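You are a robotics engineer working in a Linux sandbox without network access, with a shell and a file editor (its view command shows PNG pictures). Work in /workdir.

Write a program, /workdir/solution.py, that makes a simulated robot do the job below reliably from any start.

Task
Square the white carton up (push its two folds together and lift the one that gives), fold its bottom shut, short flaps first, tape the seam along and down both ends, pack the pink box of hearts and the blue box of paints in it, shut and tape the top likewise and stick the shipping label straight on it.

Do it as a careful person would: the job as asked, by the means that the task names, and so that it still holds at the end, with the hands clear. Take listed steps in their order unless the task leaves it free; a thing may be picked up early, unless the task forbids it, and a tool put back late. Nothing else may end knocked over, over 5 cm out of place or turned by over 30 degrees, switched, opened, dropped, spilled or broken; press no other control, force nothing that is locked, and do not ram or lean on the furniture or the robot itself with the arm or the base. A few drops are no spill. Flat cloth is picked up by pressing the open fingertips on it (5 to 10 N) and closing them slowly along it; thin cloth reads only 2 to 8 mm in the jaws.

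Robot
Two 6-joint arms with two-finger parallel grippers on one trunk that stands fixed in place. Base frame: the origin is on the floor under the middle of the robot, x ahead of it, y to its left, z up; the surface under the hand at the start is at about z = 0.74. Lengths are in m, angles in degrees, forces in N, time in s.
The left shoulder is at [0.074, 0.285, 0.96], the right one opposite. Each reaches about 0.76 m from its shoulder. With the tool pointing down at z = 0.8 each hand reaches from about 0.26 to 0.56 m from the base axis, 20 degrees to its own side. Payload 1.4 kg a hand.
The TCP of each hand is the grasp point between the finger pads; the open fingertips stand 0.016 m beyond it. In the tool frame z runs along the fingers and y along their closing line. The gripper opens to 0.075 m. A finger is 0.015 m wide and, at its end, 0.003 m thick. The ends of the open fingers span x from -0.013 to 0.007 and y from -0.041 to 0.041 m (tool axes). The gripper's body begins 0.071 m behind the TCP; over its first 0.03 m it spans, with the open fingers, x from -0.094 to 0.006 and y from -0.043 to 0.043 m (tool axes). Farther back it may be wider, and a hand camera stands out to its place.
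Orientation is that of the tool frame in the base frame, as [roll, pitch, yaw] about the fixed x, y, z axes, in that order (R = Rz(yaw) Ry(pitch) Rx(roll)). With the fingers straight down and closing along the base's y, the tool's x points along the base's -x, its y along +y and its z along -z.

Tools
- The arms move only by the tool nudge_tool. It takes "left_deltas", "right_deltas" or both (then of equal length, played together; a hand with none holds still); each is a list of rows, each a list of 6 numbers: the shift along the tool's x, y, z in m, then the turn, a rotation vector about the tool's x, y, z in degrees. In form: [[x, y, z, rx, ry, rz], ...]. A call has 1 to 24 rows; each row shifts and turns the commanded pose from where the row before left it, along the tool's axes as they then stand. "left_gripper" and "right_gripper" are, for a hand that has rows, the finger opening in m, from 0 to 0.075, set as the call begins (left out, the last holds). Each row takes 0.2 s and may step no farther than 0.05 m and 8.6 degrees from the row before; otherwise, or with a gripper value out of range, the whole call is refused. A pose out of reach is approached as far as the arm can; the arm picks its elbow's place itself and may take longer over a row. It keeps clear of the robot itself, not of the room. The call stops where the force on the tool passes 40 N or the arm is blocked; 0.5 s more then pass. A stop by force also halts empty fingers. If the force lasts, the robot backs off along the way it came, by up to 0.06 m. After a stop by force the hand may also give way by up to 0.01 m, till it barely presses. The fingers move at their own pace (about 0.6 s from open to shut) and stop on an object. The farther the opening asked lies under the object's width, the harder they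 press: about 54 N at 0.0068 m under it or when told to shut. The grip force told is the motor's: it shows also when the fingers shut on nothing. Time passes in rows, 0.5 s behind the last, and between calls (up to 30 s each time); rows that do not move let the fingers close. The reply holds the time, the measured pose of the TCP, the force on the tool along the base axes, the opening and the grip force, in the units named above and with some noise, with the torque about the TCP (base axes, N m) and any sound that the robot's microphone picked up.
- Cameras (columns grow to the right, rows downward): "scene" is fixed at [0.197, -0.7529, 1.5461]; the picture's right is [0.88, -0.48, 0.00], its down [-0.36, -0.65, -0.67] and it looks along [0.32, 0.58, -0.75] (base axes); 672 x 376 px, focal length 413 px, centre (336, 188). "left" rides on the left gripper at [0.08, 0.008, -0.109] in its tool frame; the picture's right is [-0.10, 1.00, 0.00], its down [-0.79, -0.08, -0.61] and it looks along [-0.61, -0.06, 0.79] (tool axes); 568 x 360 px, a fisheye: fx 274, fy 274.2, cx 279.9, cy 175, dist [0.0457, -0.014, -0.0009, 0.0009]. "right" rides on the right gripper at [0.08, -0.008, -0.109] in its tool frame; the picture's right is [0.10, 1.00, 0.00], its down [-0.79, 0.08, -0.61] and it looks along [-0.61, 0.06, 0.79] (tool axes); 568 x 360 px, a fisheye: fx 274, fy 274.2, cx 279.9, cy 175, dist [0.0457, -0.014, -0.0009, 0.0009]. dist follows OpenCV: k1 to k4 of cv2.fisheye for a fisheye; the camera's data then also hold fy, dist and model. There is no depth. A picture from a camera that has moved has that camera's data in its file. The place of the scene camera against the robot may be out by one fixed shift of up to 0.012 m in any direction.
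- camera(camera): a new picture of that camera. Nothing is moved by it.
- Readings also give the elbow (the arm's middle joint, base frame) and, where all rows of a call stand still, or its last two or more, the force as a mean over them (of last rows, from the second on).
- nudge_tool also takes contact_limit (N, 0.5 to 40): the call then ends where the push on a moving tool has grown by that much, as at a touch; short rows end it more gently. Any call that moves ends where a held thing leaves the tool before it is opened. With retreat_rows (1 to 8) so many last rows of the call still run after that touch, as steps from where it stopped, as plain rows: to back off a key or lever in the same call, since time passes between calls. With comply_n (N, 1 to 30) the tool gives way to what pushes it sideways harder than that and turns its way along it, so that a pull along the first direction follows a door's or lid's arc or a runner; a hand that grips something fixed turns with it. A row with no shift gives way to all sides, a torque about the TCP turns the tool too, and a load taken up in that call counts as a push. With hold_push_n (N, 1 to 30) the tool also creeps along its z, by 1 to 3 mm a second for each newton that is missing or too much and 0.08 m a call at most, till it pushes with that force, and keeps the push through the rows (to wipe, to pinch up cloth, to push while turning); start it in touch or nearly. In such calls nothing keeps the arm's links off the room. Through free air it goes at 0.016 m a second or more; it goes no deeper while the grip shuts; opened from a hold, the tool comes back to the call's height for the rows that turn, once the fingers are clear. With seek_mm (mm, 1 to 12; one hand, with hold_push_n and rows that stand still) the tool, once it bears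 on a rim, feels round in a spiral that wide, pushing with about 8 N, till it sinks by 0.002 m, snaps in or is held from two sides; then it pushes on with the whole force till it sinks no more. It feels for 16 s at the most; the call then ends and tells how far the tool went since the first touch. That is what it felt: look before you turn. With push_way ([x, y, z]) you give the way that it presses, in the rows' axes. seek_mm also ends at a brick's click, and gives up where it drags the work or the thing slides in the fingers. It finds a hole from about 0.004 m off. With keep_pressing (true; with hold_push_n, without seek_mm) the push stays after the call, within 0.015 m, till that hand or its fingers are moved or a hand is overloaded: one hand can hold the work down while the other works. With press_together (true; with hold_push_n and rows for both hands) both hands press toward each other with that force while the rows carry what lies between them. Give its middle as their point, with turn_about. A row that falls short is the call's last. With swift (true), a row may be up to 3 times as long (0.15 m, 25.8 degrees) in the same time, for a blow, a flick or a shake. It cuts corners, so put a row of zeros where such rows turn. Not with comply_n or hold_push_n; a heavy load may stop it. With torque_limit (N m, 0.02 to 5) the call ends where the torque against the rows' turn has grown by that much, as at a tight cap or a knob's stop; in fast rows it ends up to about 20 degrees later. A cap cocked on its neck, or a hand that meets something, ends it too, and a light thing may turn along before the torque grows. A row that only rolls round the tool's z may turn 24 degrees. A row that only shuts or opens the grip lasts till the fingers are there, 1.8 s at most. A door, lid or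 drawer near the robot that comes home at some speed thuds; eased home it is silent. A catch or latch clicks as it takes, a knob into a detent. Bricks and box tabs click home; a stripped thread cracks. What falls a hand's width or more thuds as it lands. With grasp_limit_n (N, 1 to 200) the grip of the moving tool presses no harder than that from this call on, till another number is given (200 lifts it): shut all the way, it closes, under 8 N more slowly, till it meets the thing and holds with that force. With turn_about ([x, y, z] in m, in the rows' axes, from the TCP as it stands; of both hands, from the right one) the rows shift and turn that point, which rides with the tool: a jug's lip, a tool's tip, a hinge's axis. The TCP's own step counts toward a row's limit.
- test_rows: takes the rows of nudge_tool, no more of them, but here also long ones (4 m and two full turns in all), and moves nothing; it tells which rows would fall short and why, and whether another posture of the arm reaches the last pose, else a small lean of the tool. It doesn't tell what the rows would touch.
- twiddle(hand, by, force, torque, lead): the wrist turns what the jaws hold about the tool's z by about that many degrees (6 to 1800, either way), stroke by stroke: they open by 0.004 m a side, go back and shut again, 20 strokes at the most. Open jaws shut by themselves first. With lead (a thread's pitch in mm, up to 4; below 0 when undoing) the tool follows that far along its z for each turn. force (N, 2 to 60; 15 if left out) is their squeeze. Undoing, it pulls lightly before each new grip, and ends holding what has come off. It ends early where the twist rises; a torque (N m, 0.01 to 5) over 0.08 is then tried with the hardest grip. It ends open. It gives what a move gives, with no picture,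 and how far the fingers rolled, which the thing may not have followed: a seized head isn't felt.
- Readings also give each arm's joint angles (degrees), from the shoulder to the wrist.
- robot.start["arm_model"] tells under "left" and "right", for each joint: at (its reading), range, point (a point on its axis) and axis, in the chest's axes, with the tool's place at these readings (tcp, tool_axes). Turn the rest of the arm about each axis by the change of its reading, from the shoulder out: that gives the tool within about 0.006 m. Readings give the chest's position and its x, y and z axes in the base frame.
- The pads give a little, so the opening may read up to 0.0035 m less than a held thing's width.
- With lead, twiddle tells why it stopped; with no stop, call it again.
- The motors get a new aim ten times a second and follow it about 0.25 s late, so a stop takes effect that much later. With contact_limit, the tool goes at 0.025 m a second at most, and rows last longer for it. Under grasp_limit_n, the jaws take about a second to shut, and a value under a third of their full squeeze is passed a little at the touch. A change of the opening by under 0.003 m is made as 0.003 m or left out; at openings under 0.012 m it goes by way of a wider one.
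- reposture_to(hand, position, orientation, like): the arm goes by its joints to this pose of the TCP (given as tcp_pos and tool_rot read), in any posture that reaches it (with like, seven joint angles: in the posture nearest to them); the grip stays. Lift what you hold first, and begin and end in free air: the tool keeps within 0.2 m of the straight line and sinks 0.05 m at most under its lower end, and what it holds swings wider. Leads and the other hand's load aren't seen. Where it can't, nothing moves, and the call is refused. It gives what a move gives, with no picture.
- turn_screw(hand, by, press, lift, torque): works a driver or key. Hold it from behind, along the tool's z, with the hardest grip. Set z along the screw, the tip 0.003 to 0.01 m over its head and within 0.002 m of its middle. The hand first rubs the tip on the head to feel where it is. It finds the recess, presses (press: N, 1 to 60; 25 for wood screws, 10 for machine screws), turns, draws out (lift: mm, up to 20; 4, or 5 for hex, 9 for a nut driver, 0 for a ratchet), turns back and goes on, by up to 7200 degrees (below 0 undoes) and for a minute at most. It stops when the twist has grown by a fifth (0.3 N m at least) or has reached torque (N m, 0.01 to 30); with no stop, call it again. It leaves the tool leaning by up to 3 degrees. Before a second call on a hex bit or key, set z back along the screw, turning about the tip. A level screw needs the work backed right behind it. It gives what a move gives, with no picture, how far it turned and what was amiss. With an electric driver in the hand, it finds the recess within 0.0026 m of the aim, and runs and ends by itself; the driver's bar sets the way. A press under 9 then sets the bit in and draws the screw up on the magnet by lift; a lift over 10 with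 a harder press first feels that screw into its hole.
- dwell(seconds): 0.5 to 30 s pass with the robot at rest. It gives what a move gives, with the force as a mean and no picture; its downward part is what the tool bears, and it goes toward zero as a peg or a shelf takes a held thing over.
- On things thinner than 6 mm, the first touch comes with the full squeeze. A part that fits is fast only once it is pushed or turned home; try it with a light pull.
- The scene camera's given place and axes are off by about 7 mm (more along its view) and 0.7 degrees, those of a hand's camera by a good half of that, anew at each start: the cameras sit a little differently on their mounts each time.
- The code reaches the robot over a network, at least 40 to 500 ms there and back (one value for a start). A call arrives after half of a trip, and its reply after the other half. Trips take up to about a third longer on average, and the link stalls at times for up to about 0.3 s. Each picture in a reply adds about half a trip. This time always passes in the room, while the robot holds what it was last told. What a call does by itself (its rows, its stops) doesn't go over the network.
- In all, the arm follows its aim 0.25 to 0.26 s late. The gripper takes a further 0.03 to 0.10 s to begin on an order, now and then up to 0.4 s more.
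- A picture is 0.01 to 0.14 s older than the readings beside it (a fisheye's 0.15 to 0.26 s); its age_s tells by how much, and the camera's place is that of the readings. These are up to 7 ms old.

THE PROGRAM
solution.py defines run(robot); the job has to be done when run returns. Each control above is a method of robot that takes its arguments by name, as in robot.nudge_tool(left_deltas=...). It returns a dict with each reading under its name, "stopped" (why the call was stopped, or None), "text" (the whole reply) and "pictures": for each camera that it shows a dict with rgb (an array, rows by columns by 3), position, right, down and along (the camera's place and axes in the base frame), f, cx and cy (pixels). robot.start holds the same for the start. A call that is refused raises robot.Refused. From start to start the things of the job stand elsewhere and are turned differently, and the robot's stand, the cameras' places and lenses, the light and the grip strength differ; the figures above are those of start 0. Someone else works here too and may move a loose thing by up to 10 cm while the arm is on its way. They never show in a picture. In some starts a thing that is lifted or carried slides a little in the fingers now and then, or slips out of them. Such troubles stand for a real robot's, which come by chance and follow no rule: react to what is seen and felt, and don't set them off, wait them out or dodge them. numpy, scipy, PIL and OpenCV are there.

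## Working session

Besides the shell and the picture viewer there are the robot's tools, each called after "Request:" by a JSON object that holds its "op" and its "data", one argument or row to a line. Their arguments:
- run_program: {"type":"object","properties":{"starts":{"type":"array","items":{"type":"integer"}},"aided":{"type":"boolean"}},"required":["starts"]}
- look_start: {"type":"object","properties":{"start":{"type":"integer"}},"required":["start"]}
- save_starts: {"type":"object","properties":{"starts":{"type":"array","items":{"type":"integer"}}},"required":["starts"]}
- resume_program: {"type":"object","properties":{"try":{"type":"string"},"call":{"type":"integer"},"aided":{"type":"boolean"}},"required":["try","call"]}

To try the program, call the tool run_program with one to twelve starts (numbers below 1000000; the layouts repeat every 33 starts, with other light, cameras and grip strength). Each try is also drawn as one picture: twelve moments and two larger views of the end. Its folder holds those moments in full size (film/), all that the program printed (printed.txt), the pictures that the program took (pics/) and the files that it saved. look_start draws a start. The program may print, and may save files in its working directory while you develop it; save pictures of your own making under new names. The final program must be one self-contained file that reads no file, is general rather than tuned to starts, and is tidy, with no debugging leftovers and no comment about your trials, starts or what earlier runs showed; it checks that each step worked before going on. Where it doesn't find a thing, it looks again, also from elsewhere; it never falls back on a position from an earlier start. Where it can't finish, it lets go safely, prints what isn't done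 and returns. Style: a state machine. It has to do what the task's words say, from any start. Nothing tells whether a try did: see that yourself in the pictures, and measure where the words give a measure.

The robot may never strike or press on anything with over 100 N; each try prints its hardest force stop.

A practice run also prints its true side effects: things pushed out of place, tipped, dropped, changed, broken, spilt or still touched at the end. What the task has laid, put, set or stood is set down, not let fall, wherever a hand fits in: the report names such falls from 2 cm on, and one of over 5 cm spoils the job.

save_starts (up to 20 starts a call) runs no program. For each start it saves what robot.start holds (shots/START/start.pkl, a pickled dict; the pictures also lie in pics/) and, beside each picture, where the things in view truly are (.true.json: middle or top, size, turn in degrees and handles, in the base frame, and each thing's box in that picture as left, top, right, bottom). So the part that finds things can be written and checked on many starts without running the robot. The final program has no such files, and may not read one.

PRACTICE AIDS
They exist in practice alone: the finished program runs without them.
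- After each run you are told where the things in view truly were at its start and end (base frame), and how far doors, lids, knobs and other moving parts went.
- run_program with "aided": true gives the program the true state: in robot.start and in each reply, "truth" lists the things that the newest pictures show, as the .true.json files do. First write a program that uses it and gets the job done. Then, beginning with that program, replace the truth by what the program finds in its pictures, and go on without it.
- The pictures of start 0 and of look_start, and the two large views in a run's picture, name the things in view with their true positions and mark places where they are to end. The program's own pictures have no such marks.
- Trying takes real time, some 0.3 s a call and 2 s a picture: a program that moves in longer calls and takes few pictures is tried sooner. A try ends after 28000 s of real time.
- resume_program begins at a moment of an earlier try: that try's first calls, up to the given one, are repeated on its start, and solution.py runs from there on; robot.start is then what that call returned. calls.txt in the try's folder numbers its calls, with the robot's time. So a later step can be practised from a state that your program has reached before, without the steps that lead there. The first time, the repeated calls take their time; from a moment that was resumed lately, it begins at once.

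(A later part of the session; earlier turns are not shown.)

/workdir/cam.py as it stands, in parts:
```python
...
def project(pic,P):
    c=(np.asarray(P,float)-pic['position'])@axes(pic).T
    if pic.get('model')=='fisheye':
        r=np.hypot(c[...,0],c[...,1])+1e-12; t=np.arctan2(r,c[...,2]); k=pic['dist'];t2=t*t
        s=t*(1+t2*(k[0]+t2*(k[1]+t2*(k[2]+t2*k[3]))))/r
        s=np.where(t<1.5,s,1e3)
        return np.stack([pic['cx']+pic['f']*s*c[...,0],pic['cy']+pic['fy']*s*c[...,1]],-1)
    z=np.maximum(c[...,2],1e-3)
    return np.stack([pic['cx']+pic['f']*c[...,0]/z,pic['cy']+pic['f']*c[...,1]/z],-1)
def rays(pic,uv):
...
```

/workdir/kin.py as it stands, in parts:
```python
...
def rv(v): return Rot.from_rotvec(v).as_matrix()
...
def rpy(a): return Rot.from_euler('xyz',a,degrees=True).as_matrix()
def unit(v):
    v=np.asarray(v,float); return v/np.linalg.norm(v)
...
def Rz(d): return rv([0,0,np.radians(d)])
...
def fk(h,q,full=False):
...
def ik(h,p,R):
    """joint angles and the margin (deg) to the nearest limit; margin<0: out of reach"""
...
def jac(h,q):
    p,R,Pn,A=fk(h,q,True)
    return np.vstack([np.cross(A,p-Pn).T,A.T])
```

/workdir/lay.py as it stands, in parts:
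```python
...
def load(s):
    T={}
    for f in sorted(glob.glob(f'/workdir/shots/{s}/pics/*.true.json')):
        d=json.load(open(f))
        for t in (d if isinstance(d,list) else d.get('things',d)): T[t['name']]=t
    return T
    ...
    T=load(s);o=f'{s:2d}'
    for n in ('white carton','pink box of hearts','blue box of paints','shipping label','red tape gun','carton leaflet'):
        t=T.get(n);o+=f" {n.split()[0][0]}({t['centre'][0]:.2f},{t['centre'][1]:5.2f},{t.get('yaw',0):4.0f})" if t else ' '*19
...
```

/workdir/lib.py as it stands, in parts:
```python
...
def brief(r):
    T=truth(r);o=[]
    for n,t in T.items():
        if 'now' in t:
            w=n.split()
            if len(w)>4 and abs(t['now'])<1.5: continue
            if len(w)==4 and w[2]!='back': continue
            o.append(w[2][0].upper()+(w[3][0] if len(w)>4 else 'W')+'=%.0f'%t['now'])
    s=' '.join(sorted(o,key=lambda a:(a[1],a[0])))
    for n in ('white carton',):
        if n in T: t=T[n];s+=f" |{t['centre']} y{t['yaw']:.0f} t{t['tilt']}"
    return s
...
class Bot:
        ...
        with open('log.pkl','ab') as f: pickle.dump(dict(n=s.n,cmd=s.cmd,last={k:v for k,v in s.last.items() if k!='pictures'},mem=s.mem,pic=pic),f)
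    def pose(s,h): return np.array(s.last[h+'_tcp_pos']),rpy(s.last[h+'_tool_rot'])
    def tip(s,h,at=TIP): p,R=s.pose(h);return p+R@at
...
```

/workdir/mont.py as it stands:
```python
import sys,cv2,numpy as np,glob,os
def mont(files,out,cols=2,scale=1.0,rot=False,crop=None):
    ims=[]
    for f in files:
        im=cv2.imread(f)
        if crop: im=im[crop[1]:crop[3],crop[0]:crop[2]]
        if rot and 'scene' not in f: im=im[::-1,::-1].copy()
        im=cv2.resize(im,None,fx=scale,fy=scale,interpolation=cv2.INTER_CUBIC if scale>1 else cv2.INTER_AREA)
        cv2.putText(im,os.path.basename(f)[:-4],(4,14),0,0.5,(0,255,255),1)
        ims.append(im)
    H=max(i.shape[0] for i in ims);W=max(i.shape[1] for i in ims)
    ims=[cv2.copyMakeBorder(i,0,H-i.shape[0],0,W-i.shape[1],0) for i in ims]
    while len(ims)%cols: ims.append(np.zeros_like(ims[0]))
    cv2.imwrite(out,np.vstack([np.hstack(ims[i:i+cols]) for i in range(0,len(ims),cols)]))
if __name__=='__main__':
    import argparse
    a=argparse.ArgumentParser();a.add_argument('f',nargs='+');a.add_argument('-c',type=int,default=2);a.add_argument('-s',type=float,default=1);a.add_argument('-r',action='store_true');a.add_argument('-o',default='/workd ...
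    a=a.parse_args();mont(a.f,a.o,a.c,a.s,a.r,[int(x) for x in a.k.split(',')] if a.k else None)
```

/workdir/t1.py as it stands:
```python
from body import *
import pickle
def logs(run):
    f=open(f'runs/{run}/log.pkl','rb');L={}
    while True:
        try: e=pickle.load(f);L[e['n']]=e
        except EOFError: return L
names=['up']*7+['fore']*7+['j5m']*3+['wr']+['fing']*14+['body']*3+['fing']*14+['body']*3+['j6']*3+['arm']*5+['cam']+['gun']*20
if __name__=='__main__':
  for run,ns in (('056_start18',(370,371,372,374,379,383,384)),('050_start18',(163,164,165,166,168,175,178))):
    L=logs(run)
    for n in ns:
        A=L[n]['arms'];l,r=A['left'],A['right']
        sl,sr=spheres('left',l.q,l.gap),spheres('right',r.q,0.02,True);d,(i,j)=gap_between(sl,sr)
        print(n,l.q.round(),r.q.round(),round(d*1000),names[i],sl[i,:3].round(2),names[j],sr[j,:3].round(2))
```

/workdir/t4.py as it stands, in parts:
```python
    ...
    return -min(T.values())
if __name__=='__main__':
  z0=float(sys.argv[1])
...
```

```bash
cd /workdir && cat > fitbox.py <<'E'
"true camera poses from the truth's picture boxes"
from lib import *
from cam import project
from scipy.optimize import least_squares
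SG=np.array([[a,b,c] for a in(-1,1) for b in(-1,1) for c in(-1,1)])*0.5
def corners(t):
    n=t['name']
    if n in('pink box of hearts','blue box of paints','shipping label','label feeder','white carton'):
        return np.array(t['centre'])+(SG*t['size'])@Rz(t['yaw']).T
    if n.endswith('flap'):
        long_=n.split()[2] in('front','back');ax=unit(t['axis']);e=unit(np.subtract(t['centre'],t['pivot']));e=unit(e-ax*(e@ax))
        return np.array(t['centre'])+(SG*[0.2-0.004 if long_ else 0.134,0.069 if long_ else 0.066,0.0035])@np.array([ax,e,np.cross(ax,e)])
def moved(pic,x):
    R=rv(x[3:6]*0.01);return dict(pic,position=np.array(pic['position'])+x[:3]*0.001,**{k:R@pic[k] for k in('right','down','along')})
def resid(pic,things,C):
    H,W=pic['rgb'].shape[:2];o=[]
    for t in things:
        if t['name'] not in C or 'box' not in t: continue
        uv=project(pic,C[t['name']]);m=np.r_[uv.min(0),uv.max(0)];b=np.array(t['box'],float)
        use=(b>1)&(b<np.array([W,H,W,H])-2)
        o+=list(np.clip(m-b,-300,300)[use])
    return np.array(o)
def solve(run):
    D=pickle.load(open(f'runs/{run}/data.pkl','rb'));C={}
    for d in D:
        for t in d['truth']:
            c=corners(t) if 'centre' in t else None
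            if c is not None: C[t['name']]=c
    X=np.zeros((len(D),6));C0=dict(C)
    for it in range(5):
        for i,d in enumerate(D):
            r=least_squares(lambda x:np.r_[resid(moved(d['pic'],x),d['truth'],C),x*0.02],X[i],loss='soft_l1',f_scale=3 if it==0 else 0.5);X[i]=r.x;d['n']=len(r.fun)-6;d['rms']=np.median(np.abs(r.fun[:-6])) if d['n'] else 9
            d['sd']=np.sqrt(np.diag(np.linalg.inv(r.jac.T@r.jac+1e-9*np.eye(6))))*0.35
        for n in C:
            c0=C0[n].mean(0)
            def cc(y):
                K=(C0[n]-c0);U,S,Vt=np.linalg.svd(K,full_matrices=False);K=K+(np.sign(K@Vt.T)*y[4:7]*0.0005)@Vt
                return K@Rz(y[3]).T+c0+y[:3]*0.001
            r=least_squares(lambda y:np.r_[np.concatenate([resid(moved(d['pic'],x),d['truth'],{n:cc(y)}) for d,x in zip(D,X)]),y[:4]*1.0,y[4:]*0.2],np.zeros(7),loss='soft_l1',f_scale=0.5);C[n]=cc(r.x)
    for d,x in zip(D,X): d['x']=x;d['true']=moved(d['pic'],x)
    pickle.dump(D,open(f'runs/{run}/fit.pkl','wb'));return D
if __name__=='__main__':
    import sys
    D=solve(sys.argv[1])
    if len(sys.argv)>2:
        for d in D: print(d['h'][0],d['n'],'%.2f'%d['rms'],d['x'][:3].round(1),np.degrees(d['x'][3:]*0.01).round(2),'sd %.1f %.2f'%(d['sd'][:3].max(),np.degrees(d['sd'][3:].max()*0.01)))
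E
(time python3 fitbox.py 057_start18 v) 2>&1 | head -40 & python3 fitbox.py 057_start8; wait; python3 fitbox.py 057_start29
```

```text
s 0 9.00 [0. 0. 0.] [0. 0. 0.] sd 17.5 10.03
l 0 9.00 [0. 0. 0.] [0. 0. 0.] sd 17.5 10.03
l 0 9.00 [0. 0. 0.] [0. 0. 0.] sd 17.5 10.03
l 0 9.00 [0. 0. 0.] [0. 0. 0.] sd 17.5 10.03
l 0 9.00 [0. 0. 0.] [0. 0. 0.] sd 17.5 10.03
l 0 9.00 [0. 0. 0.] [0. 0. 0.] sd 17.5 10.03
l 0 9.00 [0. 0. 0.] [0. 0. 0.] sd 17.5 10.03
l 0 9.00 [0. 0. 0.] [0. 0. 0.] sd 17.5 10.03
l 0 9.00 [0. 0. 0.] [0. 0. 0.] sd 17.5 10.03
l 0 9.00 [0. 0. 0.] [0. 0. 0.] sd 17.5 10.03
l 0 9.00 [0. 0. 0.] [0. 0. 0.] sd 17.5 10.03
l 0 9.00 [0. 0. 0.] [0. 0. 0.] sd 17.5 10.03
l 0 9.00 [0. 0. 0.] [0. 0. 0.] sd 17.5 10.03
l 0 9.00 [0. 0. 0.] [0. 0. 0.] sd 17.5 10.03
l 0 9.00 [0. 0. 0.] [0. 0. 0.] sd 17.5 10.03
l 0 9.00 [0. 0. 0.] [0. 0. 0.] sd 17.5 10.03
l 0 9.00 [0. 0. 0.] [0. 0. 0.] sd 17.5 10.03
l 0 9.00 [0. 0. 0.] [0. 0. 0.] sd 17.5 10.03
l 0 9.00 [0. 0. 0.] [0. 0. 0.] sd 17.5 10.03
l 0 9.00 [0. 0. 0.] [0. 0. 0.] sd 17.5 10.03
l 0 9.00 [0. 0. 0.] [0. 0. 0.] sd 17.5 10.03
l 0 9.00 [0. 0. 0.] [0. 0. 0.] sd 17.5 10.03
l 0 9.00 [0. 0. 0.] [0. 0. 0.] sd 17.5 10.03
l 0 9.00 [0. 0. 0.] [0. 0. 0.] sd 17.5 10.03
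l 0 9.00 [0. 0. 0.] [0. 0. 0.] sd 17.5 10.03
l 0 9.00 [0. 0. 0.] [0. 0. 0.] sd 17.5 10.03
l 0 9.00 [0. 0. 0.] [0. 0. 0.] sd 17.5 10.03
l 0 9.00 [0. 0. 0.] [0. 0. 0.] sd 17.5 10.03
l 0 9.00 [0. 0. 0.] [0. 0. 0.] sd 17.5 10.03
l 0 9.00 [0. 0. 0.] [0. 0. 0.] sd 17.5 10.03
r 0 9.00 [0. 0. 0.] [0. 0. 0.] sd 17.5 10.03
r 0 9.00 [0. 0. 0.] [0. 0. 0.] sd 17.5 10.03
r 0 9.00 [0. 0. 0.] [0. 0. 0.] sd 17.5 10.03
r 0 9.00 [0. 0. 0.] [0. 0. 0.] sd 17.5 10.03
r 0 9.00 [0. 0. 0.] [0. 0. 0.] sd 17.5 10.03
r 0 9.00 [0. 0. 0.] [0. 0. 0.] sd 17.5 10.03
r 0 9.00 [0. 0. 0.] [0. 0. 0.] sd 17.5 10.03
r 0 9.00 [0. 0. 0.] [0. 0. 0.] sd 17.5 10.03
r 0 9.00 [0. 0. 0.] [0. 0. 0.] sd 17.5 10.03
r 0 9.00 [0. 0. 0.] [0. 0. 0.] sd 17.5 10.03
```

```bash
cd /workdir && python3 - <<'E'
import pickle
D=pickle.load(open('runs/057_start18/data.pkl','rb'))
print(D[3]['truth'][:2]);print({k:v for k,v in D[3]['pic'].items() if k!='rgb'})
E
./lp 057_start18 12 -c 4 -s 0.6 2>&1 | tail -2; cat lp
```

```text
[{'name': 'white carton', 'centre': [0.378, -0.111, 0.742], 'size': [0.2, 0.101, 0.004], 'yaw': -94.0, 'tilt': 0, 'foot_top_z': [0.74, 0.743]}, {'name': 'pink box of hearts', 'centre': [0.339, 0.121, 0.76], 'size': [0.055, 0.115, 0.04], 'yaw': 117.0, 'tilt': 0, 'foot_top_z': [0.74, 0.78]}]
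{'position': array([0.2009, 0.2278, 1.0332]), 'right': array([-0.4688,  0.518 , -0.7154]), 'down': array([ 0.8421,  0.5067, -0.1849]), 'along': array([ 0.2667, -0.6891, -0.6738]), 'f': 274.0, 'cx': 279.9, 'cy': 175.0, 'fy': 274.2, 'dist': array([ 0.0457, -0.014 , -0.0009,  0.0009]), 'model': 'fisheye', 'age_s': 0.201}
cv2.error: OpenCV(4.12.0) /io/opencv/modules/imgproc/src/resize.cpp:4208: error: (-215:Assertion failed) !ssize.empty() in function 'resize'

#!/bin/bash
# montage of the last $1 pictures of the last run
d=$(ls runs | tail -1); n=$1; shift; python3 mont.py $(ls runs/$d/pics/*.png | tail -$n) "$@"
```

```bash
cd /workdir && python3 mont.py $(ls runs/057_start29/pics/*.png | sed -n '1p;3p;8p;15p;22p;33p;40p;47p;55p') -c 3 -s 1
```

```text
(no output)
```

View /workdir/v/m.png

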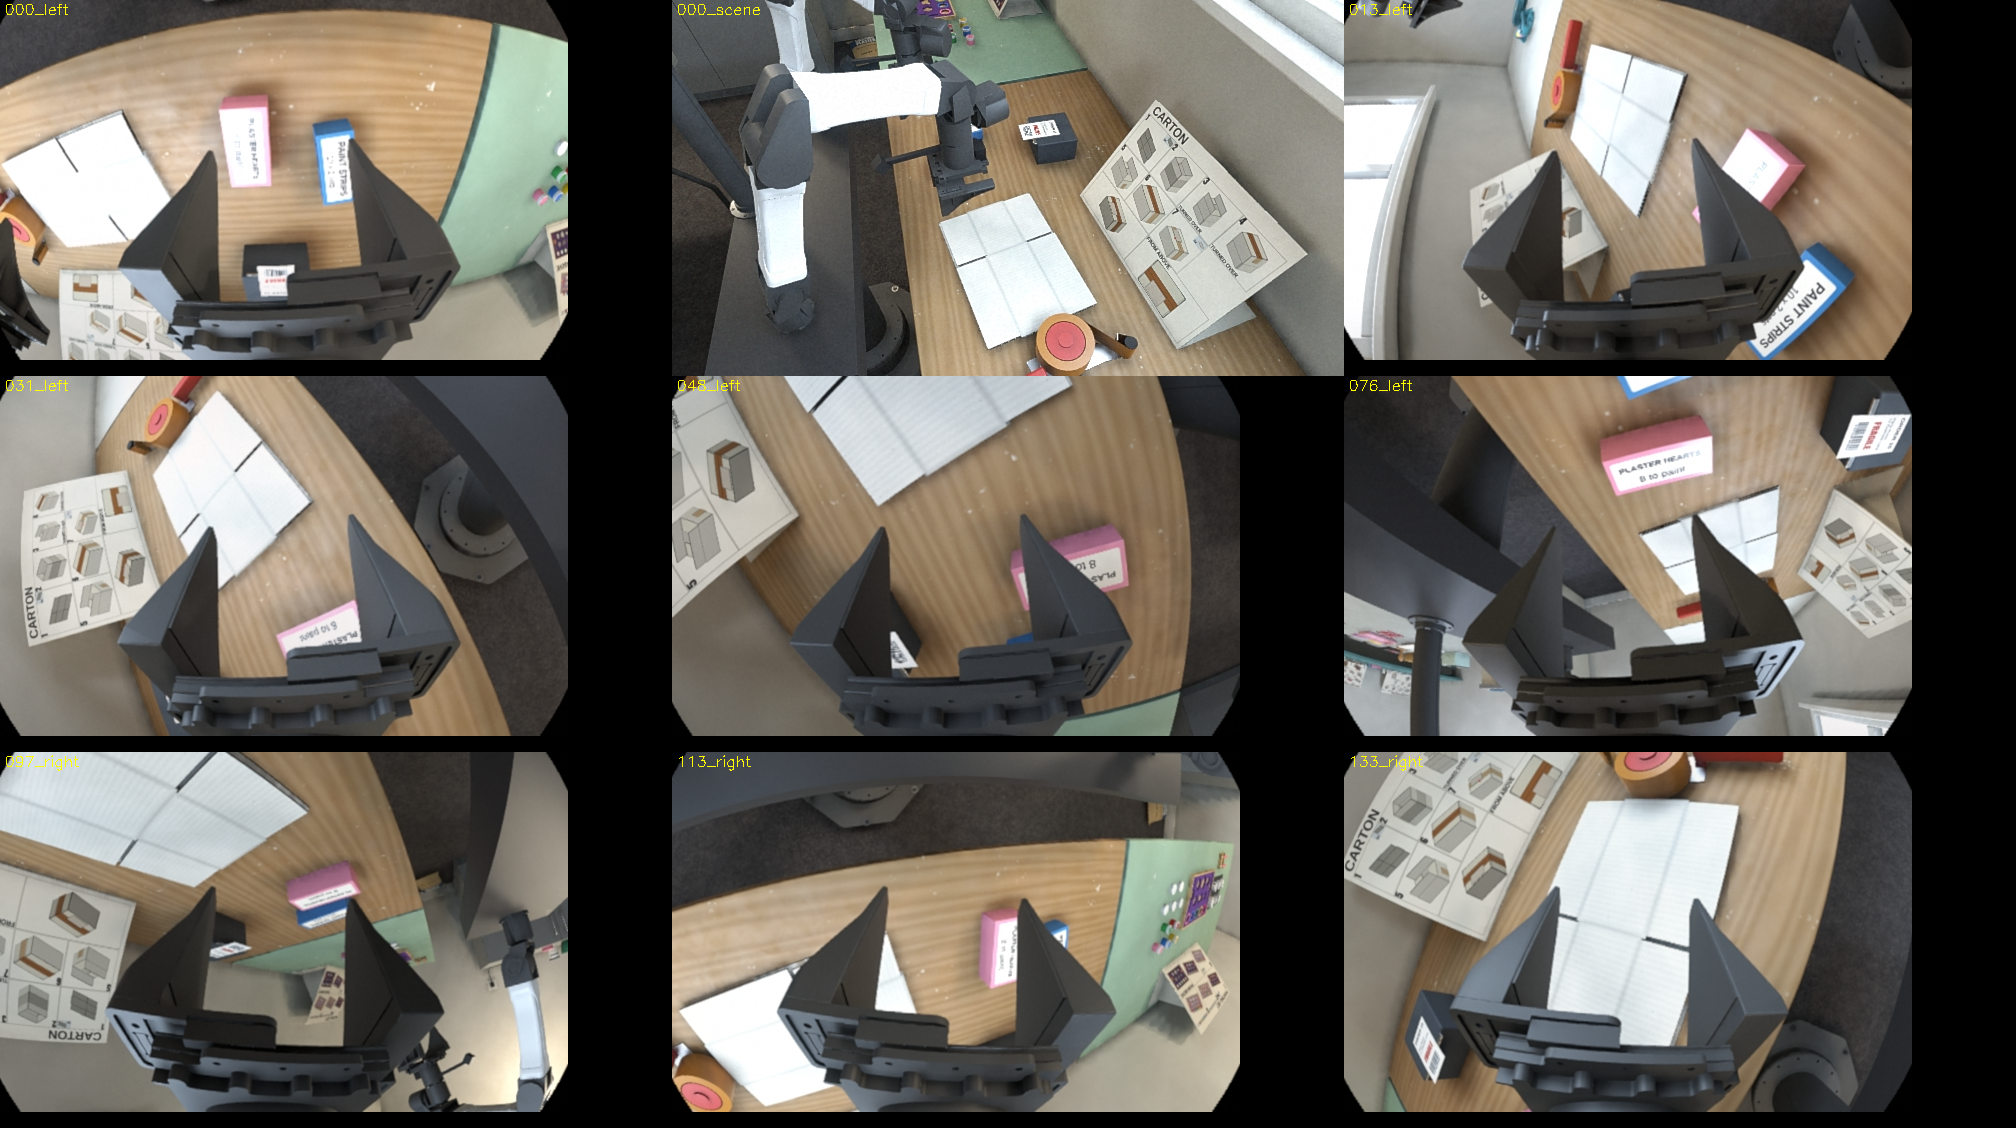

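```bash
cd /workdir && cat > freeba.py <<'E'
from lib import *
from cam import *
import sys,time
def feats(pic,mask):
    g=cv2.cvtColor(pic['rgb'],cv2.COLOR_RGB2GRAY);sift=cv2.SIFT_create(1200,contrastThreshold=0.012,enable_precise_upscale=True)
    k,d=sift.detectAndCompute(g,mask);uv=np.array([p.pt for p in k])
    # table-plane view
    res=0.0015;x=(0.12,0.85);y=(-0.65,0.6)
    X,Y=np.meshgrid(np.arange(x[1],x[0],-res),np.arange(y[1],y[0],-res),indexing='ij');W=np.stack([X,Y,X*0+0.745],-1)
    m=project(pic,W).astype(np.float32);t=cv2.remap(g,m[...,0],m[...,1],cv2.INTER_CUBIC);tm=cv2.remap(mask,m[...,0],m[...,1],cv2.INTER_NEAREST)
    D=W-pic['position'];r=np.linalg.norm(D,axis=-1);tm[r*r/-D[...,2]/pic['f']>0.004]=0
    k2,d2=sift.detectAndCompute(t,cv2.erode(tm,np.ones((7,7))))
    if k2:
        p=np.array([a.pt for a in k2]);uv2=project(pic,np.c_[x[1]-p[:,1]*res,y[1]-p[:,0]*res,p[:,0]*0+0.745]);uv=np.vstack([uv,uv2]);d=np.vstack([d,d2])
    d=np.sqrt(d/d.sum(1,keepdims=True));return rays(pic,uv),d,np.arange(len(d))>=len(k),uv
def matches(D):
    for h in('left','right','scene'):
        S=[d for d in D if d['h']==h];g=np.array([d['pic']['rgb'].max(2) for d in S])
        m=np.full(g.shape[1:],255,np.uint8) if h=='scene' else cv2.erode(((np.percentile(g,60,axis=0)>105)*255).astype(np.uint8),np.ones((13,13)))
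        if h!='scene': cv2.imwrite(f'v/mask_{h}.png',m)
        for d in S: d['f']=feats(d['pic'],m)
    M=[]
    for i,a in enumerate(D):
        for j in range(i):
            b=D[j];ra,da,ka,ua=a['f'];rb,db,kb,ub=b['f'];t=b['pic']['position']-a['pic']['position']
            if np.linalg.norm(t)<0.04: continue
            S=da@db.T;S[ka[:,None]!=kb[None]]=0
            j1=S.argmax(1);s1=S[np.arange(len(S)),j1];mut=S.argmax(0)[j1]==np.arange(len(S));S[np.arange(len(S)),j1]=0;s2=S.max(1)
            ok=mut&((1-s1)<0.55*(1-s2))&(s1>0.9);A,B=ra[ok],rb[j1[ok]]
            e=np.cross(A,B)@t/np.sqrt((np.cross(t,A)**2).sum(1)+(np.cross(t,B)**2).sum(1));k=np.abs(e)<0.1
            if k.sum()>=6: M.append(np.c_[np.full(k.sum(),i),np.full(k.sum(),j),A[k],B[k],ua[ok][k],ub[j1[ok]][k]])
    return np.vstack(M)
def ba(D,M):
    n=len(D);I,J=M[:,0].astype(int),M[:,1].astype(int);C0=np.array([d['pic']['position'] for d in D]);X=np.zeros((n,6))
    from scipy.sparse import csr_matrix
    for it,c in enumerate(np.r_[np.geomspace(0.04,0.002,25),[0.0015]*8]):
        R=Rot.from_rotvec(X[:,3:]).as_matrix();C=C0+X[:,:3];a=np.einsum('nij,nj->ni',R[I],M[:,2:5]);b=np.einsum('nij,nj->ni',R[J],M[:,5:8]);t=C[J]-C[I]
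        ta,tb=np.cross(t,a),np.cross(t,b);nn=np.sqrt((ta**2).sum(1)+(tb**2).sum(1))[:,None];ab=np.cross(a,b);e=(ab*t).sum(1)/nn[:,0]
        dt=ab/nn-e[:,None]*(np.cross(a,ta)+np.cross(b,tb))/nn**2
        Jm=np.c_[-dt,np.cross(a,-tb)/nn,dt,np.cross(b,ta)/nn];w=1/(1+(e/c)**2)/c
        Js=csr_matrix(((Jm*w[:,None]).ravel(),(np.repeat(np.arange(len(e)),12),np.c_[I[:,None]*6+np.arange(6),J[:,None]*6+np.arange(6)].ravel())),shape=(len(e),6*n))
        pw=np.tile([1/0.01]*3+[1/0.06]*3,n)**2;H=(Js.T@Js).toarray()+np.diag(pw)
        X-=np.linalg.solve(H,Js.T@(e*w)+pw*X.ravel()).reshape(n,6)
    inl=np.abs(e)<0.003;print(len(e),inl.mean(),np.degrees(np.median(np.abs(e))))
    for i,d in enumerate(D): d['x']=X[i];d['n']=(inl&((I==i)|(J==i))).sum();d['H']=H[6*i:6*i+6,6*i:6*i+6];d.pop('f',None)
    return inl
if __name__=='__main__':
    D=pickle.load(open(f'runs/{sys.argv[1]}/data.pkl','rb'));t=time.time();M=matches(D);print(time.time()-t);inl=ba(D,M)
    pickle.dump((D,M,inl),open(f'runs/{sys.argv[1]}/fit.pkl','wb'))
    if len(sys.argv)>2:
        for d in D:
            h=d['h'];R=np.eye(3) if h=='scene' else rpy(d['last'][h+'_tool_rot'])
            print(h[0],d['n'],(d['x'][:3]*1e3).round(1),np.degrees(d['x'][3:]).round(1),'tool',np.degrees(R.T@d['x'][3:]).round(1),(R.T@d['x'][:3]*1e3).round(0))
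E
export OMP_NUM_THREADS=1; python3 freeba.py 057_start29 v & python3 freeba.py 057_start18; wait; python3 freeba.py 057_start8
```

```text
22.940279245376587
132961 0.8248584171298351 0.03844734753309609
s 1742 [-28.2   3.6   1.6] [-0.4 -1.  -1.2] tool [-0.4 -1.  -1.2] [-28.   4.   2.]
l 3668 [ 1.2  1.2 -3.2] [1.4 0.5 0.8] tool [-1.4  0.7 -0.7] [0. 3. 2.]
l 2445 [ 7.1 -1.8 -0.4] [ 1.5  1.1 -0.6] tool [-1.5  1.1 -0.5] [-7. -1.  1.]
l 2942 [11.   0.8 -2.7] [ 2.   0.8 -1.6] tool [-2.6  0.4 -0.6] [-10.  -4.  -3.]
l 2238 [ 8.2 -4.3  1. ] [ 1.9  1.6 -0.7] tool [-2.1  0.6 -1.3] [-7. -5.  3.]
l 4523 [ 7.5 -0.1 -4.8] [ 2.3 -0.  -0.3] tool [-1.9 -1.2 -0.5] [-8. -3.  1.]
l 4668 [ 5.5 -1.  -2.1] [2.  0.4 0.5] tool [-1.9 -0.6 -0.9] [-6. -1.  2.]
l 4268 [ 8.3 -2.2 -5. ] [1.2 1.2 0.1] tool [-1.5 -0.1 -0.7] [-7. -3.  6.]
l 4476 [ 9.3 -2.8 -3.7] [ 1.2  1.8 -0.8] tool [-1.9 -0.1 -1.2] [-8. -5.  5.]
l 5456 [ 6.7 -5.1 -1.5] [1.5 1.1 0.7] tool [-1.2 -1.1 -1.1] [-1. -7.  5.]
l 4563 [11.1 -6.3 -3.4] [1.3 1.9 0.1] tool [-1.1 -1.2 -1.6] [-5. -9.  8.]
l 5636 [ 8.  -2.3 -5.1] [2.  0.8 0.9] tool [-1.  -1.7 -1.2] [-7. -5.  5.]
l 3260 [ 7.   0.5 -8.5] [0.7 0.5 1.5] tool [-0.9 -1.2 -0.9] [-6.  6.  7.]
l 3821 [ 3.1  1.1 -6.3] [ 2.6 -2.1  0.5] tool [-0.9 -3.3 -0.5] [-5. -0.  5.]
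l 4070 [ 2.1 -1.9 -5.4] [ 2.6 -0.9  0.4] tool [-0.8 -2.6 -0.5] [-2. -2.  5.]
l 4184 [ 0.7  1.4 -4. ] [ 2.5 -1.6  0.8] tool [-1.8 -2.4 -0.6] [-2.  2.  3.]
l 3408 [ 0.5 -2.4 -2.3] [2.6 0.3 0.5] tool [-2.2 -1.3 -0.9] [-1. -1.  3.]
l 1898 [ 12.5 -10.1  -2.1] [ 1.5  1.6 -1.4] tool [-1.5 -2.  -0.7] [  7. -11.   9.]
l 2542 [ 2.4 -5.5 -1.3] [ 2.  -0.8  0.6] tool [-0.  -2.2 -0.1] [ 4. -4.  3.]
l 1619 [ 4.2  4.  -5.6] [ 1.9 -0.3  0.8] tool [-2.   0.5 -0.4] [-0.  7.  3.]
l 2409 [3.  1.9 6.3] [ 1.2 -3.1  0.2] tool [-2.3  2.2 -1. ] [ 5.  3. -5.]
l 3192 [0.8 3.5 0.7] [ 0.9 -2.4  0.4] tool [-2.5  0.9 -0.3] [3. 1. 1.]
l 5347 [-0.1  6.3  0.5] [ 0.9 -3.1  0.4] tool [-2.8  1.6 -0.5] [ 6. -1.  1.]
l 5435 [-5.5  1.8  3.6] [ 0.  -3.7 -0.7] tool [-1.9  3.1 -0.9] [ 2. -3. -6.]
l 4672 [-4.8 -0.8  2.3] [ 0.5 -3.3 -0.6] tool [-1.3  3.  -0.7] [ 0. -2. -5.]
l 4311 [1.2 5.4 3. ] [ 0.6 -2.9  0.4] tool [-1.2  2.8  0. ] [ 6. -3. -1.]
l 4166 [ 0.8  0.4 -0.1] [ 0.4 -2.8 -0.5] tool [-2.3  1.7 -0.6] [0. 0. 1.]
l 1332 [ 3.1  1.9 -4. ] [0.7 0.2 0.8] tool [-0.1  1.  -0.5] [3. 2. 4.]
l 1783 [4.7 3.4 0.4] [1.6 0.  0.8] tool [-0.6  1.6 -0.6] [ 2.  5. -1.]
l 2373 [4.5 2.6 0.5] [1.8 0.3 0.4] tool [ 0.5  1.7 -0.4] [ 3.  4. -1.]
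r 4369 [-3.1 -2.5  2.9] [-0.7 -2.5  1.5] tool [ 1.7 -1.4 -2.1] [ 4.  0. -3.]
r 4187 [-1.6 -5.5  0.9] [-1.1 -2.7  1. ] tool [ 1.8 -1.2 -2.1] [ 3. -3. -3.]
r 3612 [-0.3 -2.3  0.2] [-0.5 -2.6  1.5] tool [ 1.6 -1.2 -2.2] [ 1. -2. -1.]
r 4602 [-1.5 -5.5  4.1] [-1.2 -2.3  1.1] tool [ 2.  -0.5 -1.9] [ 3. -2. -6.]
r 4212 [-0.9 -3.1  5.1] [-1.4 -2.1  1.2] tool [ 1.9  0.3 -2. ] [ 1. -1. -6.]
r 4568 [-1.4 -2.5  2. ] [-1.5 -2.6  1.4] tool [ 2.  -0.3 -2.7] [ 2. -0. -3.]
r 4537 [-1.8 -3.8  2. ] [-1.4 -2.9  1.1] tool [ 2.  -0.6 -2.7] [ 2. -1. -4.]
r 3780 [-1.6  0.4  4.8] [-0.9 -1.4  1.6] tool [ 1.6  0.1 -1.7] [-0.  1. -5.]
r 1636 [-1.4 -1.4 -1. ] [ 0.1 -3.2  1.3] tool [ 1.4 -2.  -2.5] [ 2. -1.  1.]
r 2536 [-6.5 -2.6 -1. ] [-0.5 -3.7  0.9] tool [ 0.1 -2.2 -3.1] [ 5. -5. -0.]
r 3194 [-7.2 -1.9 -2.8] [-1.  -3.1  0.8] tool [-0.3 -2.  -2.7] [ 3. -7.  1.]
r 5606 [-10.6  -0.1   0.6] [-0.9 -3.1  1.3] tool [-0.9 -1.4 -3.1] [ 5. -9. -1.]
r 3568 [-8.7 -2.1  0.6] [-1.  -3.4  0.3] tool [-1.2 -1.3 -3.1] [ 1. -9. -2.]
r 2534 [-2.3 -3.1 -3.9] [-1.3 -2.6  1.1] tool [ 1.3 -2.2 -1.8] [ 1. -5.  3.]
r 3361 [-8.  -4.3  2.3] [-1.3 -2.6  1.2] tool [ 0.  -1.9 -2.5] [ 4. -7. -4.]
r 4139 [-7.1 -1.5 -3.4] [-2.4 -1.5  1.6] tool [ 0.9 -2.3 -2.1] [ 4. -7.  2.]
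r 3830 [-3.6 -1.1 -2.3] [-2.2 -0.8  1.5] tool [ 0.7 -2.2 -1.6] [ 2. -4.  2.]
r 3559 [-5.9 -1.5 -4.8] [-2.5 -1.7  1.8] tool [ 0.2 -2.4 -2.6] [ 0. -7.  3.]
r 4045 [-6.8 -1.  -5.2] [-2.6 -1.9  1.6] tool [ 0.4 -2.4 -2.6] [ 2. -8.  3.]
r 2488 [-3.1  4.   4.6] [-2.5 -0.2  1. ] tool [ 1.8  0.8 -1.9] [-1.  1. -7.]
r 5447 [-1.2  4.1  4.3] [-2.8 -0.3  0.9] tool [ 1.3  1.6 -2.2] [-2. -2. -5.]
r 4906 [1.  7.1 4. ] [-2.6  0.3  0.8] tool [ 0.7  1.6 -2.1] [-3. -5. -6.]
r 4616 [-0.5  9.6 -1.3] [-3.6 -0.3  0.2] tool [ 0.3  2.3 -2.7] [-7. -5. -4.]
r 2942 [3.1 6.8 0.9] [-2.7 -0.1  1.2] tool [-0.6  1.9 -2.3] [-1. -7. -2.]
r 2464 [-0.1  8.   4. ] [-2.2 -0.1  1.6] tool [-0.2  1.5 -2.3] [-3. -6. -6.]
r 1408 [-2.2  2.3 10.1] [-0.8 -0.9  1.8] tool [ 0.9  0.7 -1.8] [ -1.  -1. -10.]
r 4066 [-6.2  2.8  8. ] [-1.4 -1.7  1.8] tool [ 1.2  0.7 -2.5] [-5.  2. -9.]
r 3767 [-3.   0.4  9.8] [-0.6 -1.1  1.9] tool [ 1.2  0.1 -1.9] [  0.   1. -10.]
r 3196 [-0.8  5.5  3.5] [-4.2 -0.9  1.1] tool [ 0.8  1.8 -4. ] [-3. -5. -3.]
r 5726 [-2.9  1.8  2.7] [-2.3 -1.7  1.9] tool [ 2.2  0.8 -2.6] [-1.  3. -3.]
24.26727795600891
133547 0.8184908683834156 0.039086338507715805
19.045999765396118
99911 0.7901732541962346 0.045935452929600745
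```

```bash
cd /workdir && cat > t5.py <<'E'
from lib import *
import sys
def skew(v): return np.array([[0,-v[2],v[1]],[v[2],0,-v[0]],[-v[1],v[0],0]])
def load(run):
    D,M,inl=pickle.load(open(f'runs/{run}/fit.pkl','rb'));O=[]
    for d in D:
        h=d['h']
        if h=='scene': continue
        p=np.array(d['last'][h+'_tcp_pos']);R=rpy(d['last'][h+'_tool_rot']);q=ik(h,p,R)[0];_,_,Pn,A=fk(h,q,True);c=d['pic']['position']
        J=np.vstack([np.cross(A,c-Pn).T,A.T])
        # gravity torques: masses at the links
        ms=[(1,(Pn[1]+Pn[2])/2,1.2),(2,(Pn[2]+Pn[3])/2,1.0),(3,(Pn[3]+Pn[4])/2,0.45),(4,Pn[4]+R[:,2]*0.02,0.4),(5,p+R@[-0.035,0,-0.09],0.65)]
        tau=np.array([sum(A[j]@np.cross(x-Pn[j],-Z*m*9.81) for k,x,m in ms if k>=j) for j in range(6)])
        O.append(dict(h=h,q=q,R=R,p=p,c=c,J=J,tau=tau,x=d['x'],sense=d['sense'],H=d['H'],Pn=Pn))
    return O
def cols(o,kinds):
    R,J=o['R'],o['J'];C={}
    for k in kinds:
        if k=='off':
            for j in range(6): C[f'off{j+1}']=J[:,j]*np.pi/180
        if k=='mount':
            for j in range(3): C['mp'+'xyz'[j]]=np.r_[R[:,j]*1e-3,0,0,0];C['mr'+'xyz'[j]]=np.r_[0,0,0,R[:,j]*np.pi/180]
        if k=='base':
            for j in range(3): e=np.eye(3)[j];C['bp'+'xyz'[j]]=np.r_[e*1e-3,0,0,0];C['br'+'xyz'[j]]=np.r_[np.cross(e,o['c']-o['Pn'][0]),e]*np.pi/180
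        if k=='flex':
            for j in range(1,6): C[f'flex{j+1}']=J[:,j]*np.pi/180*o['tau'][j]
        if k=='sign':
            for j in range(1,6): C[f'sign{j+1}']=J[:,j]*np.pi/180*np.tanh(o['tau'][j]/0.05)
        if k=='sense':
            for j in range(6): C[f'sense{j+1}']=J[:,j]*np.pi/180*o['sense'][j]
        if k=='gain':
            for j in range(6): C[f'gain{j+1}']=J[:,j]*np.pi/180*(o['q'][j]-[30,20,100,40,90,0][j])/100
        if k=='sin':
            for j in range(6): C[f'sin{j+1}']=J[:,j]*np.pi/180*np.sin(np.radians(o['q'][j]));C[f'cos{j+1}']=J[:,j]*np.pi/180*np.cos(np.radians(o['q'][j]))
    return C
def fit(O,kinds,show=False):
    nm=list(cols(O[0],kinds));n=len(nm);A=[];b=[];w=np.array([1/0.0007]*3+[1/np.radians(0.1)]*3)
    for o in O:
        a=np.zeros((6,2*n+7));k=n*(o['h']=='right');a[:,k:k+n]=np.array(list(cols(o,kinds).values())).T
        c=o['c']-[0.3,0,1];a[:3,-7:-4]=np.eye(3)*0.01;a[:3,-4:-1]=-skew(c)*0.02;a[3:,-4:-1]=np.eye(3)*0.02;a[:3,-1]=c*0.02
        A.append(a*w[:,None]);b.append(o['x']*w)
    A=np.vstack(A);b=np.concatenate(b);pr=np.array([{'mp':1/3,'mr':1/1,'bp':1/3,'br':1/0.5}.get(x[:2],0.2) for x in nm]*2+[0.1]*7)
    x=np.linalg.solve(A.T@A+np.diag(pr**2),A.T@b);r=(b-A@x).reshape(-1,6)/w
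    print(kinds,'rms mm %.2f deg %.3f'%(r[:,:3].std()*1e3,np.degrees(r[:,3:].std())))
    if show:
        for k in(0,n): print('   ',' '.join(f'{a}={v:.2f}' for a,v in zip(nm,x[k:k+n])))
        print('   gauge',x[-7:].round(2))
    return r
if __name__=='__main__':
  for run in('057_start29','057_start18','057_start8'):
    O=load(run);print(run,np.array([o['tau'] for o in O]).std(0).round(2),np.array([o['tau'] for o in O]).mean(0).round(2))
    for k in(['mount'],['off','mount'],['off','mount','base'],['off','mount','flex'],['off','mount','sign'],['off','mount','sense'],['off','mount','gain'],['off','mount','flex','sign'],['off','mount','flex','sign','sense','gain','base']): fit(O,k,len(k)>5)
E
python3 t5.py
```

```text
057_start29 [0.   1.89 0.45 0.32 0.32 0.02] [ 0.    6.53  4.8   0.14  0.09 -0.01]
['mount'] rms mm 2.44 deg 0.859
['off', 'mount'] rms mm 0.67 deg 0.189
['off', 'mount', 'base'] rms mm 0.62 deg 0.182
['off', 'mount', 'flex'] rms mm 0.58 deg 0.119
['off', 'mount', 'sign'] rms mm 0.58 deg 0.129
['off', 'mount', 'sense'] rms mm 0.58 deg 0.123
['off', 'mount', 'gain'] rms mm 0.71 deg 0.131
['off', 'mount', 'flex', 'sign'] rms mm 0.57 deg 0.110
['off', 'mount', 'flex', 'sign', 'sense', 'gain', 'base'] rms mm 0.38 deg 0.054
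    off1=0.04 off2=-0.18 off3=0.18 off4=1.83 off5=2.05 off6=1.93 mpx=2.40 mrx=0.11 mpy=0.12 mry=-0.15 mpz=-3.26 mrz=-0.10 flex2=0.06 flex3=0.03 flex4=0.15 flex5=-0.04 flex6=-1.31 sign2=-0.18 sign3=0.18 sign4=0.15 sign5=0.08 sign6=0.02 sense1=-0.13 sense2=-0.06 sense3=-0.03 sense4=-0.04 sense5=-0.06 sense6=-0.07 gain1=-0.06 gain2=-0.30 gain3=-0.23 gain4=-0.39 gain5=-0.46 gain6=-0.04 bpx=0.03 brx=-0.15 bpy=-0.92 bry=0.17 bpz=0.24 brz=-0.00
    off1=0.46 off2=0.36 off3=0.16 off4=0.60 off5=-0.46 off6=-2.71 mpx=1.61 mrx=0.43 mpy=-0.34 mry=-0.34 mpz=-5.16 mrz=-0.07 flex2=0.02 flex3=-0.03 flex4=0.50 flex5=0.39 flex6=-0.50 sign2=0.36 sign3=0.16 sign4=0.11 sign5=0.10 sign6=0.14 sense1=-0.13 sense2=-0.08 sense3=-0.01 sense4=-0.04 sense5=-0.05 sense6=-0.07 gain1=0.05 gain2=0.47 gain3=0.07 gain4=0.31 gain5=-0.07 gain6=0.05 bpx=-0.02 brx=0.08 bpy=0.91 bry=-0.18 bpz=-0.24 brz=0.00
   gauge [ 0.68 -0.18 -0.13 -0.69 -2.23 -1.4  -0.29]
057_start18 [0.   1.89 0.45 0.32 0.32 0.02] [ 0.    6.53  4.8   0.14  0.09 -0.01]
['mount'] rms mm 2.00 deg 0.514
['off', 'mount'] rms mm 0.75 deg 0.196
['off', 'mount', 'base'] rms mm 0.58 deg 0.174
['off', 'mount', 'flex'] rms mm 0.58 deg 0.121
['off', 'mount', 'sign'] rms mm 0.62 deg 0.140
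['off', 'mount', 'sense'] rms mm 0.68 deg 0.141
['off', 'mount', 'gain'] rms mm 0.63 deg 0.129
['off', 'mount', 'flex', 'sign'] rms mm 0.56 deg 0.115
['off', 'mount', 'flex', 'sign', 'sense', 'gain', 'base'] rms mm 0.38 deg 0.056
    off1=1.02 off2=0.26 off3=0.08 off4=-2.36 off5=-0.24 off6=3.05 mpx=0.68 mrx=0.01 mpy=-1.26 mry=-0.42 mpz=-0.62 mrz=0.25 flex2=0.05 flex3=-0.02 flex4=0.32 flex5=0.44 flex6=-2.06 sign2=0.26 sign3=0.08 sign4=0.12 sign5=0.03 sign6=0.07 sense1=-0.14 sense2=-0.04 sense3=-0.05 sense4=-0.03 sense5=-0.06 sense6=-0.07 gain1=-0.01 gain2=-0.32 gain3=-0.07 gain4=-0.08 gain5=-0.17 gain6=-0.02 bpx=-0.07 brx=-0.02 bpy=0.78 bry=-0.36 bpz=0.65 brz=-0.01
    off1=-1.08 off2=-0.01 off3=0.39 off4=-0.57 off5=-0.25 off6=0.19 mpx=-7.39 mrx=0.04 mpy=-0.63 mry=-0.07 mpz=6.48 mrz=0.24 flex2=0.03 flex3=-0.07 flex4=0.55 flex5=0.31 flex6=-0.97 sign2=-0.01 sign3=0.39 sign4=0.10 sign5=0.10 sign6=0.14 sense1=-0.13 sense2=-0.04 sense3=-0.00 sense4=-0.03 sense5=-0.04 sense6=-0.06 gain1=0.12 gain2=-0.01 gain3=-0.07 gain4=0.24 gain5=-0.04 gain6=0.04 bpx=0.07 brx=-0.17 bpy=-0.78 bry=0.36 bpz=-0.64 brz=-0.01
   gauge [-0.03  0.31  0.6  -0.76 -1.57 -0.76  0.7 ]
057_start8 [0.   1.89 0.45 0.32 0.32 0.02] [ 0.    6.52  4.8   0.14  0.09 -0.01]
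['mount'] rms mm 3.33 deg 1.231
['off', 'mount'] rms mm 1.02 deg 0.188
['off', 'mount', 'base'] rms mm 0.61 deg 0.169
['off', 'mount', 'flex'] rms mm 0.91 deg 0.121
['off', 'mount', 'sign'] rms mm 0.93 deg 0.139
['off', 'mount', 'sense'] rms mm 0.96 deg 0.133
['off', 'mount', 'gain'] rms mm 0.68 deg 0.119
['off', 'mount', 'flex', 'sign'] rms mm 0.89 deg 0.116
['off', 'mount', 'flex', 'sign', 'sense', 'gain', 'base'] rms mm 0.42 deg 0.062
    off1=0.79 off2=0.19 off3=0.17 off4=-4.69 off5=-1.34 off6=4.47 mpx=-0.15 mrx=0.08 mpy=1.48 mry=0.06 mpz=3.02 mrz=-0.52 flex2=-0.02 flex3=0.01 flex4=0.39 flex5=0.59 flex6=-1.90 sign2=0.19 sign3=0.17 sign4=0.11 sign5=0.01 sign6=0.08 sense1=-0.11 sense2=-0.03 sense3=-0.03 sense4=-0.03 sense5=-0.04 sense6=-0.07 gain1=-0.17 gain2=0.59 gain3=-0.18 gain4=0.04 gain5=-0.08 gain6=-0.05 bpx=-0.08 brx=-0.05 bpy=3.46 bry=0.26 bpz=0.83 brz=-0.01
    off1=-1.59 off2=0.16 off3=0.46 off4=-1.58 off5=-1.42 off6=-0.94 mpx=-6.61 mrx=-0.42 mpy=-2.30 mry=0.37 mpz=3.69 mrz=0.49 flex2=0.04 flex3=-0.07 flex4=0.55 flex5=1.12 flex6=-1.11 sign2=0.16 sign3=0.46 sign4=0.07 sign5=0.04 sign6=0.15 sense1=-0.12 sense2=-0.05 sense3=0.01 sense4=-0.02 sense5=-0.05 sense6=-0.06 gain1=0.19 gain2=0.12 gain3=-0.03 gain4=0.10 gain5=0.41 gain6=0.01 bpx=0.08 brx=-0.19 bpy=-3.45 bry=-0.26 bpz=-0.82 brz=-0.02
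   gauge [-0.42  0.58  0.89  0.1  -0.86 -0.45 -0.06]
```

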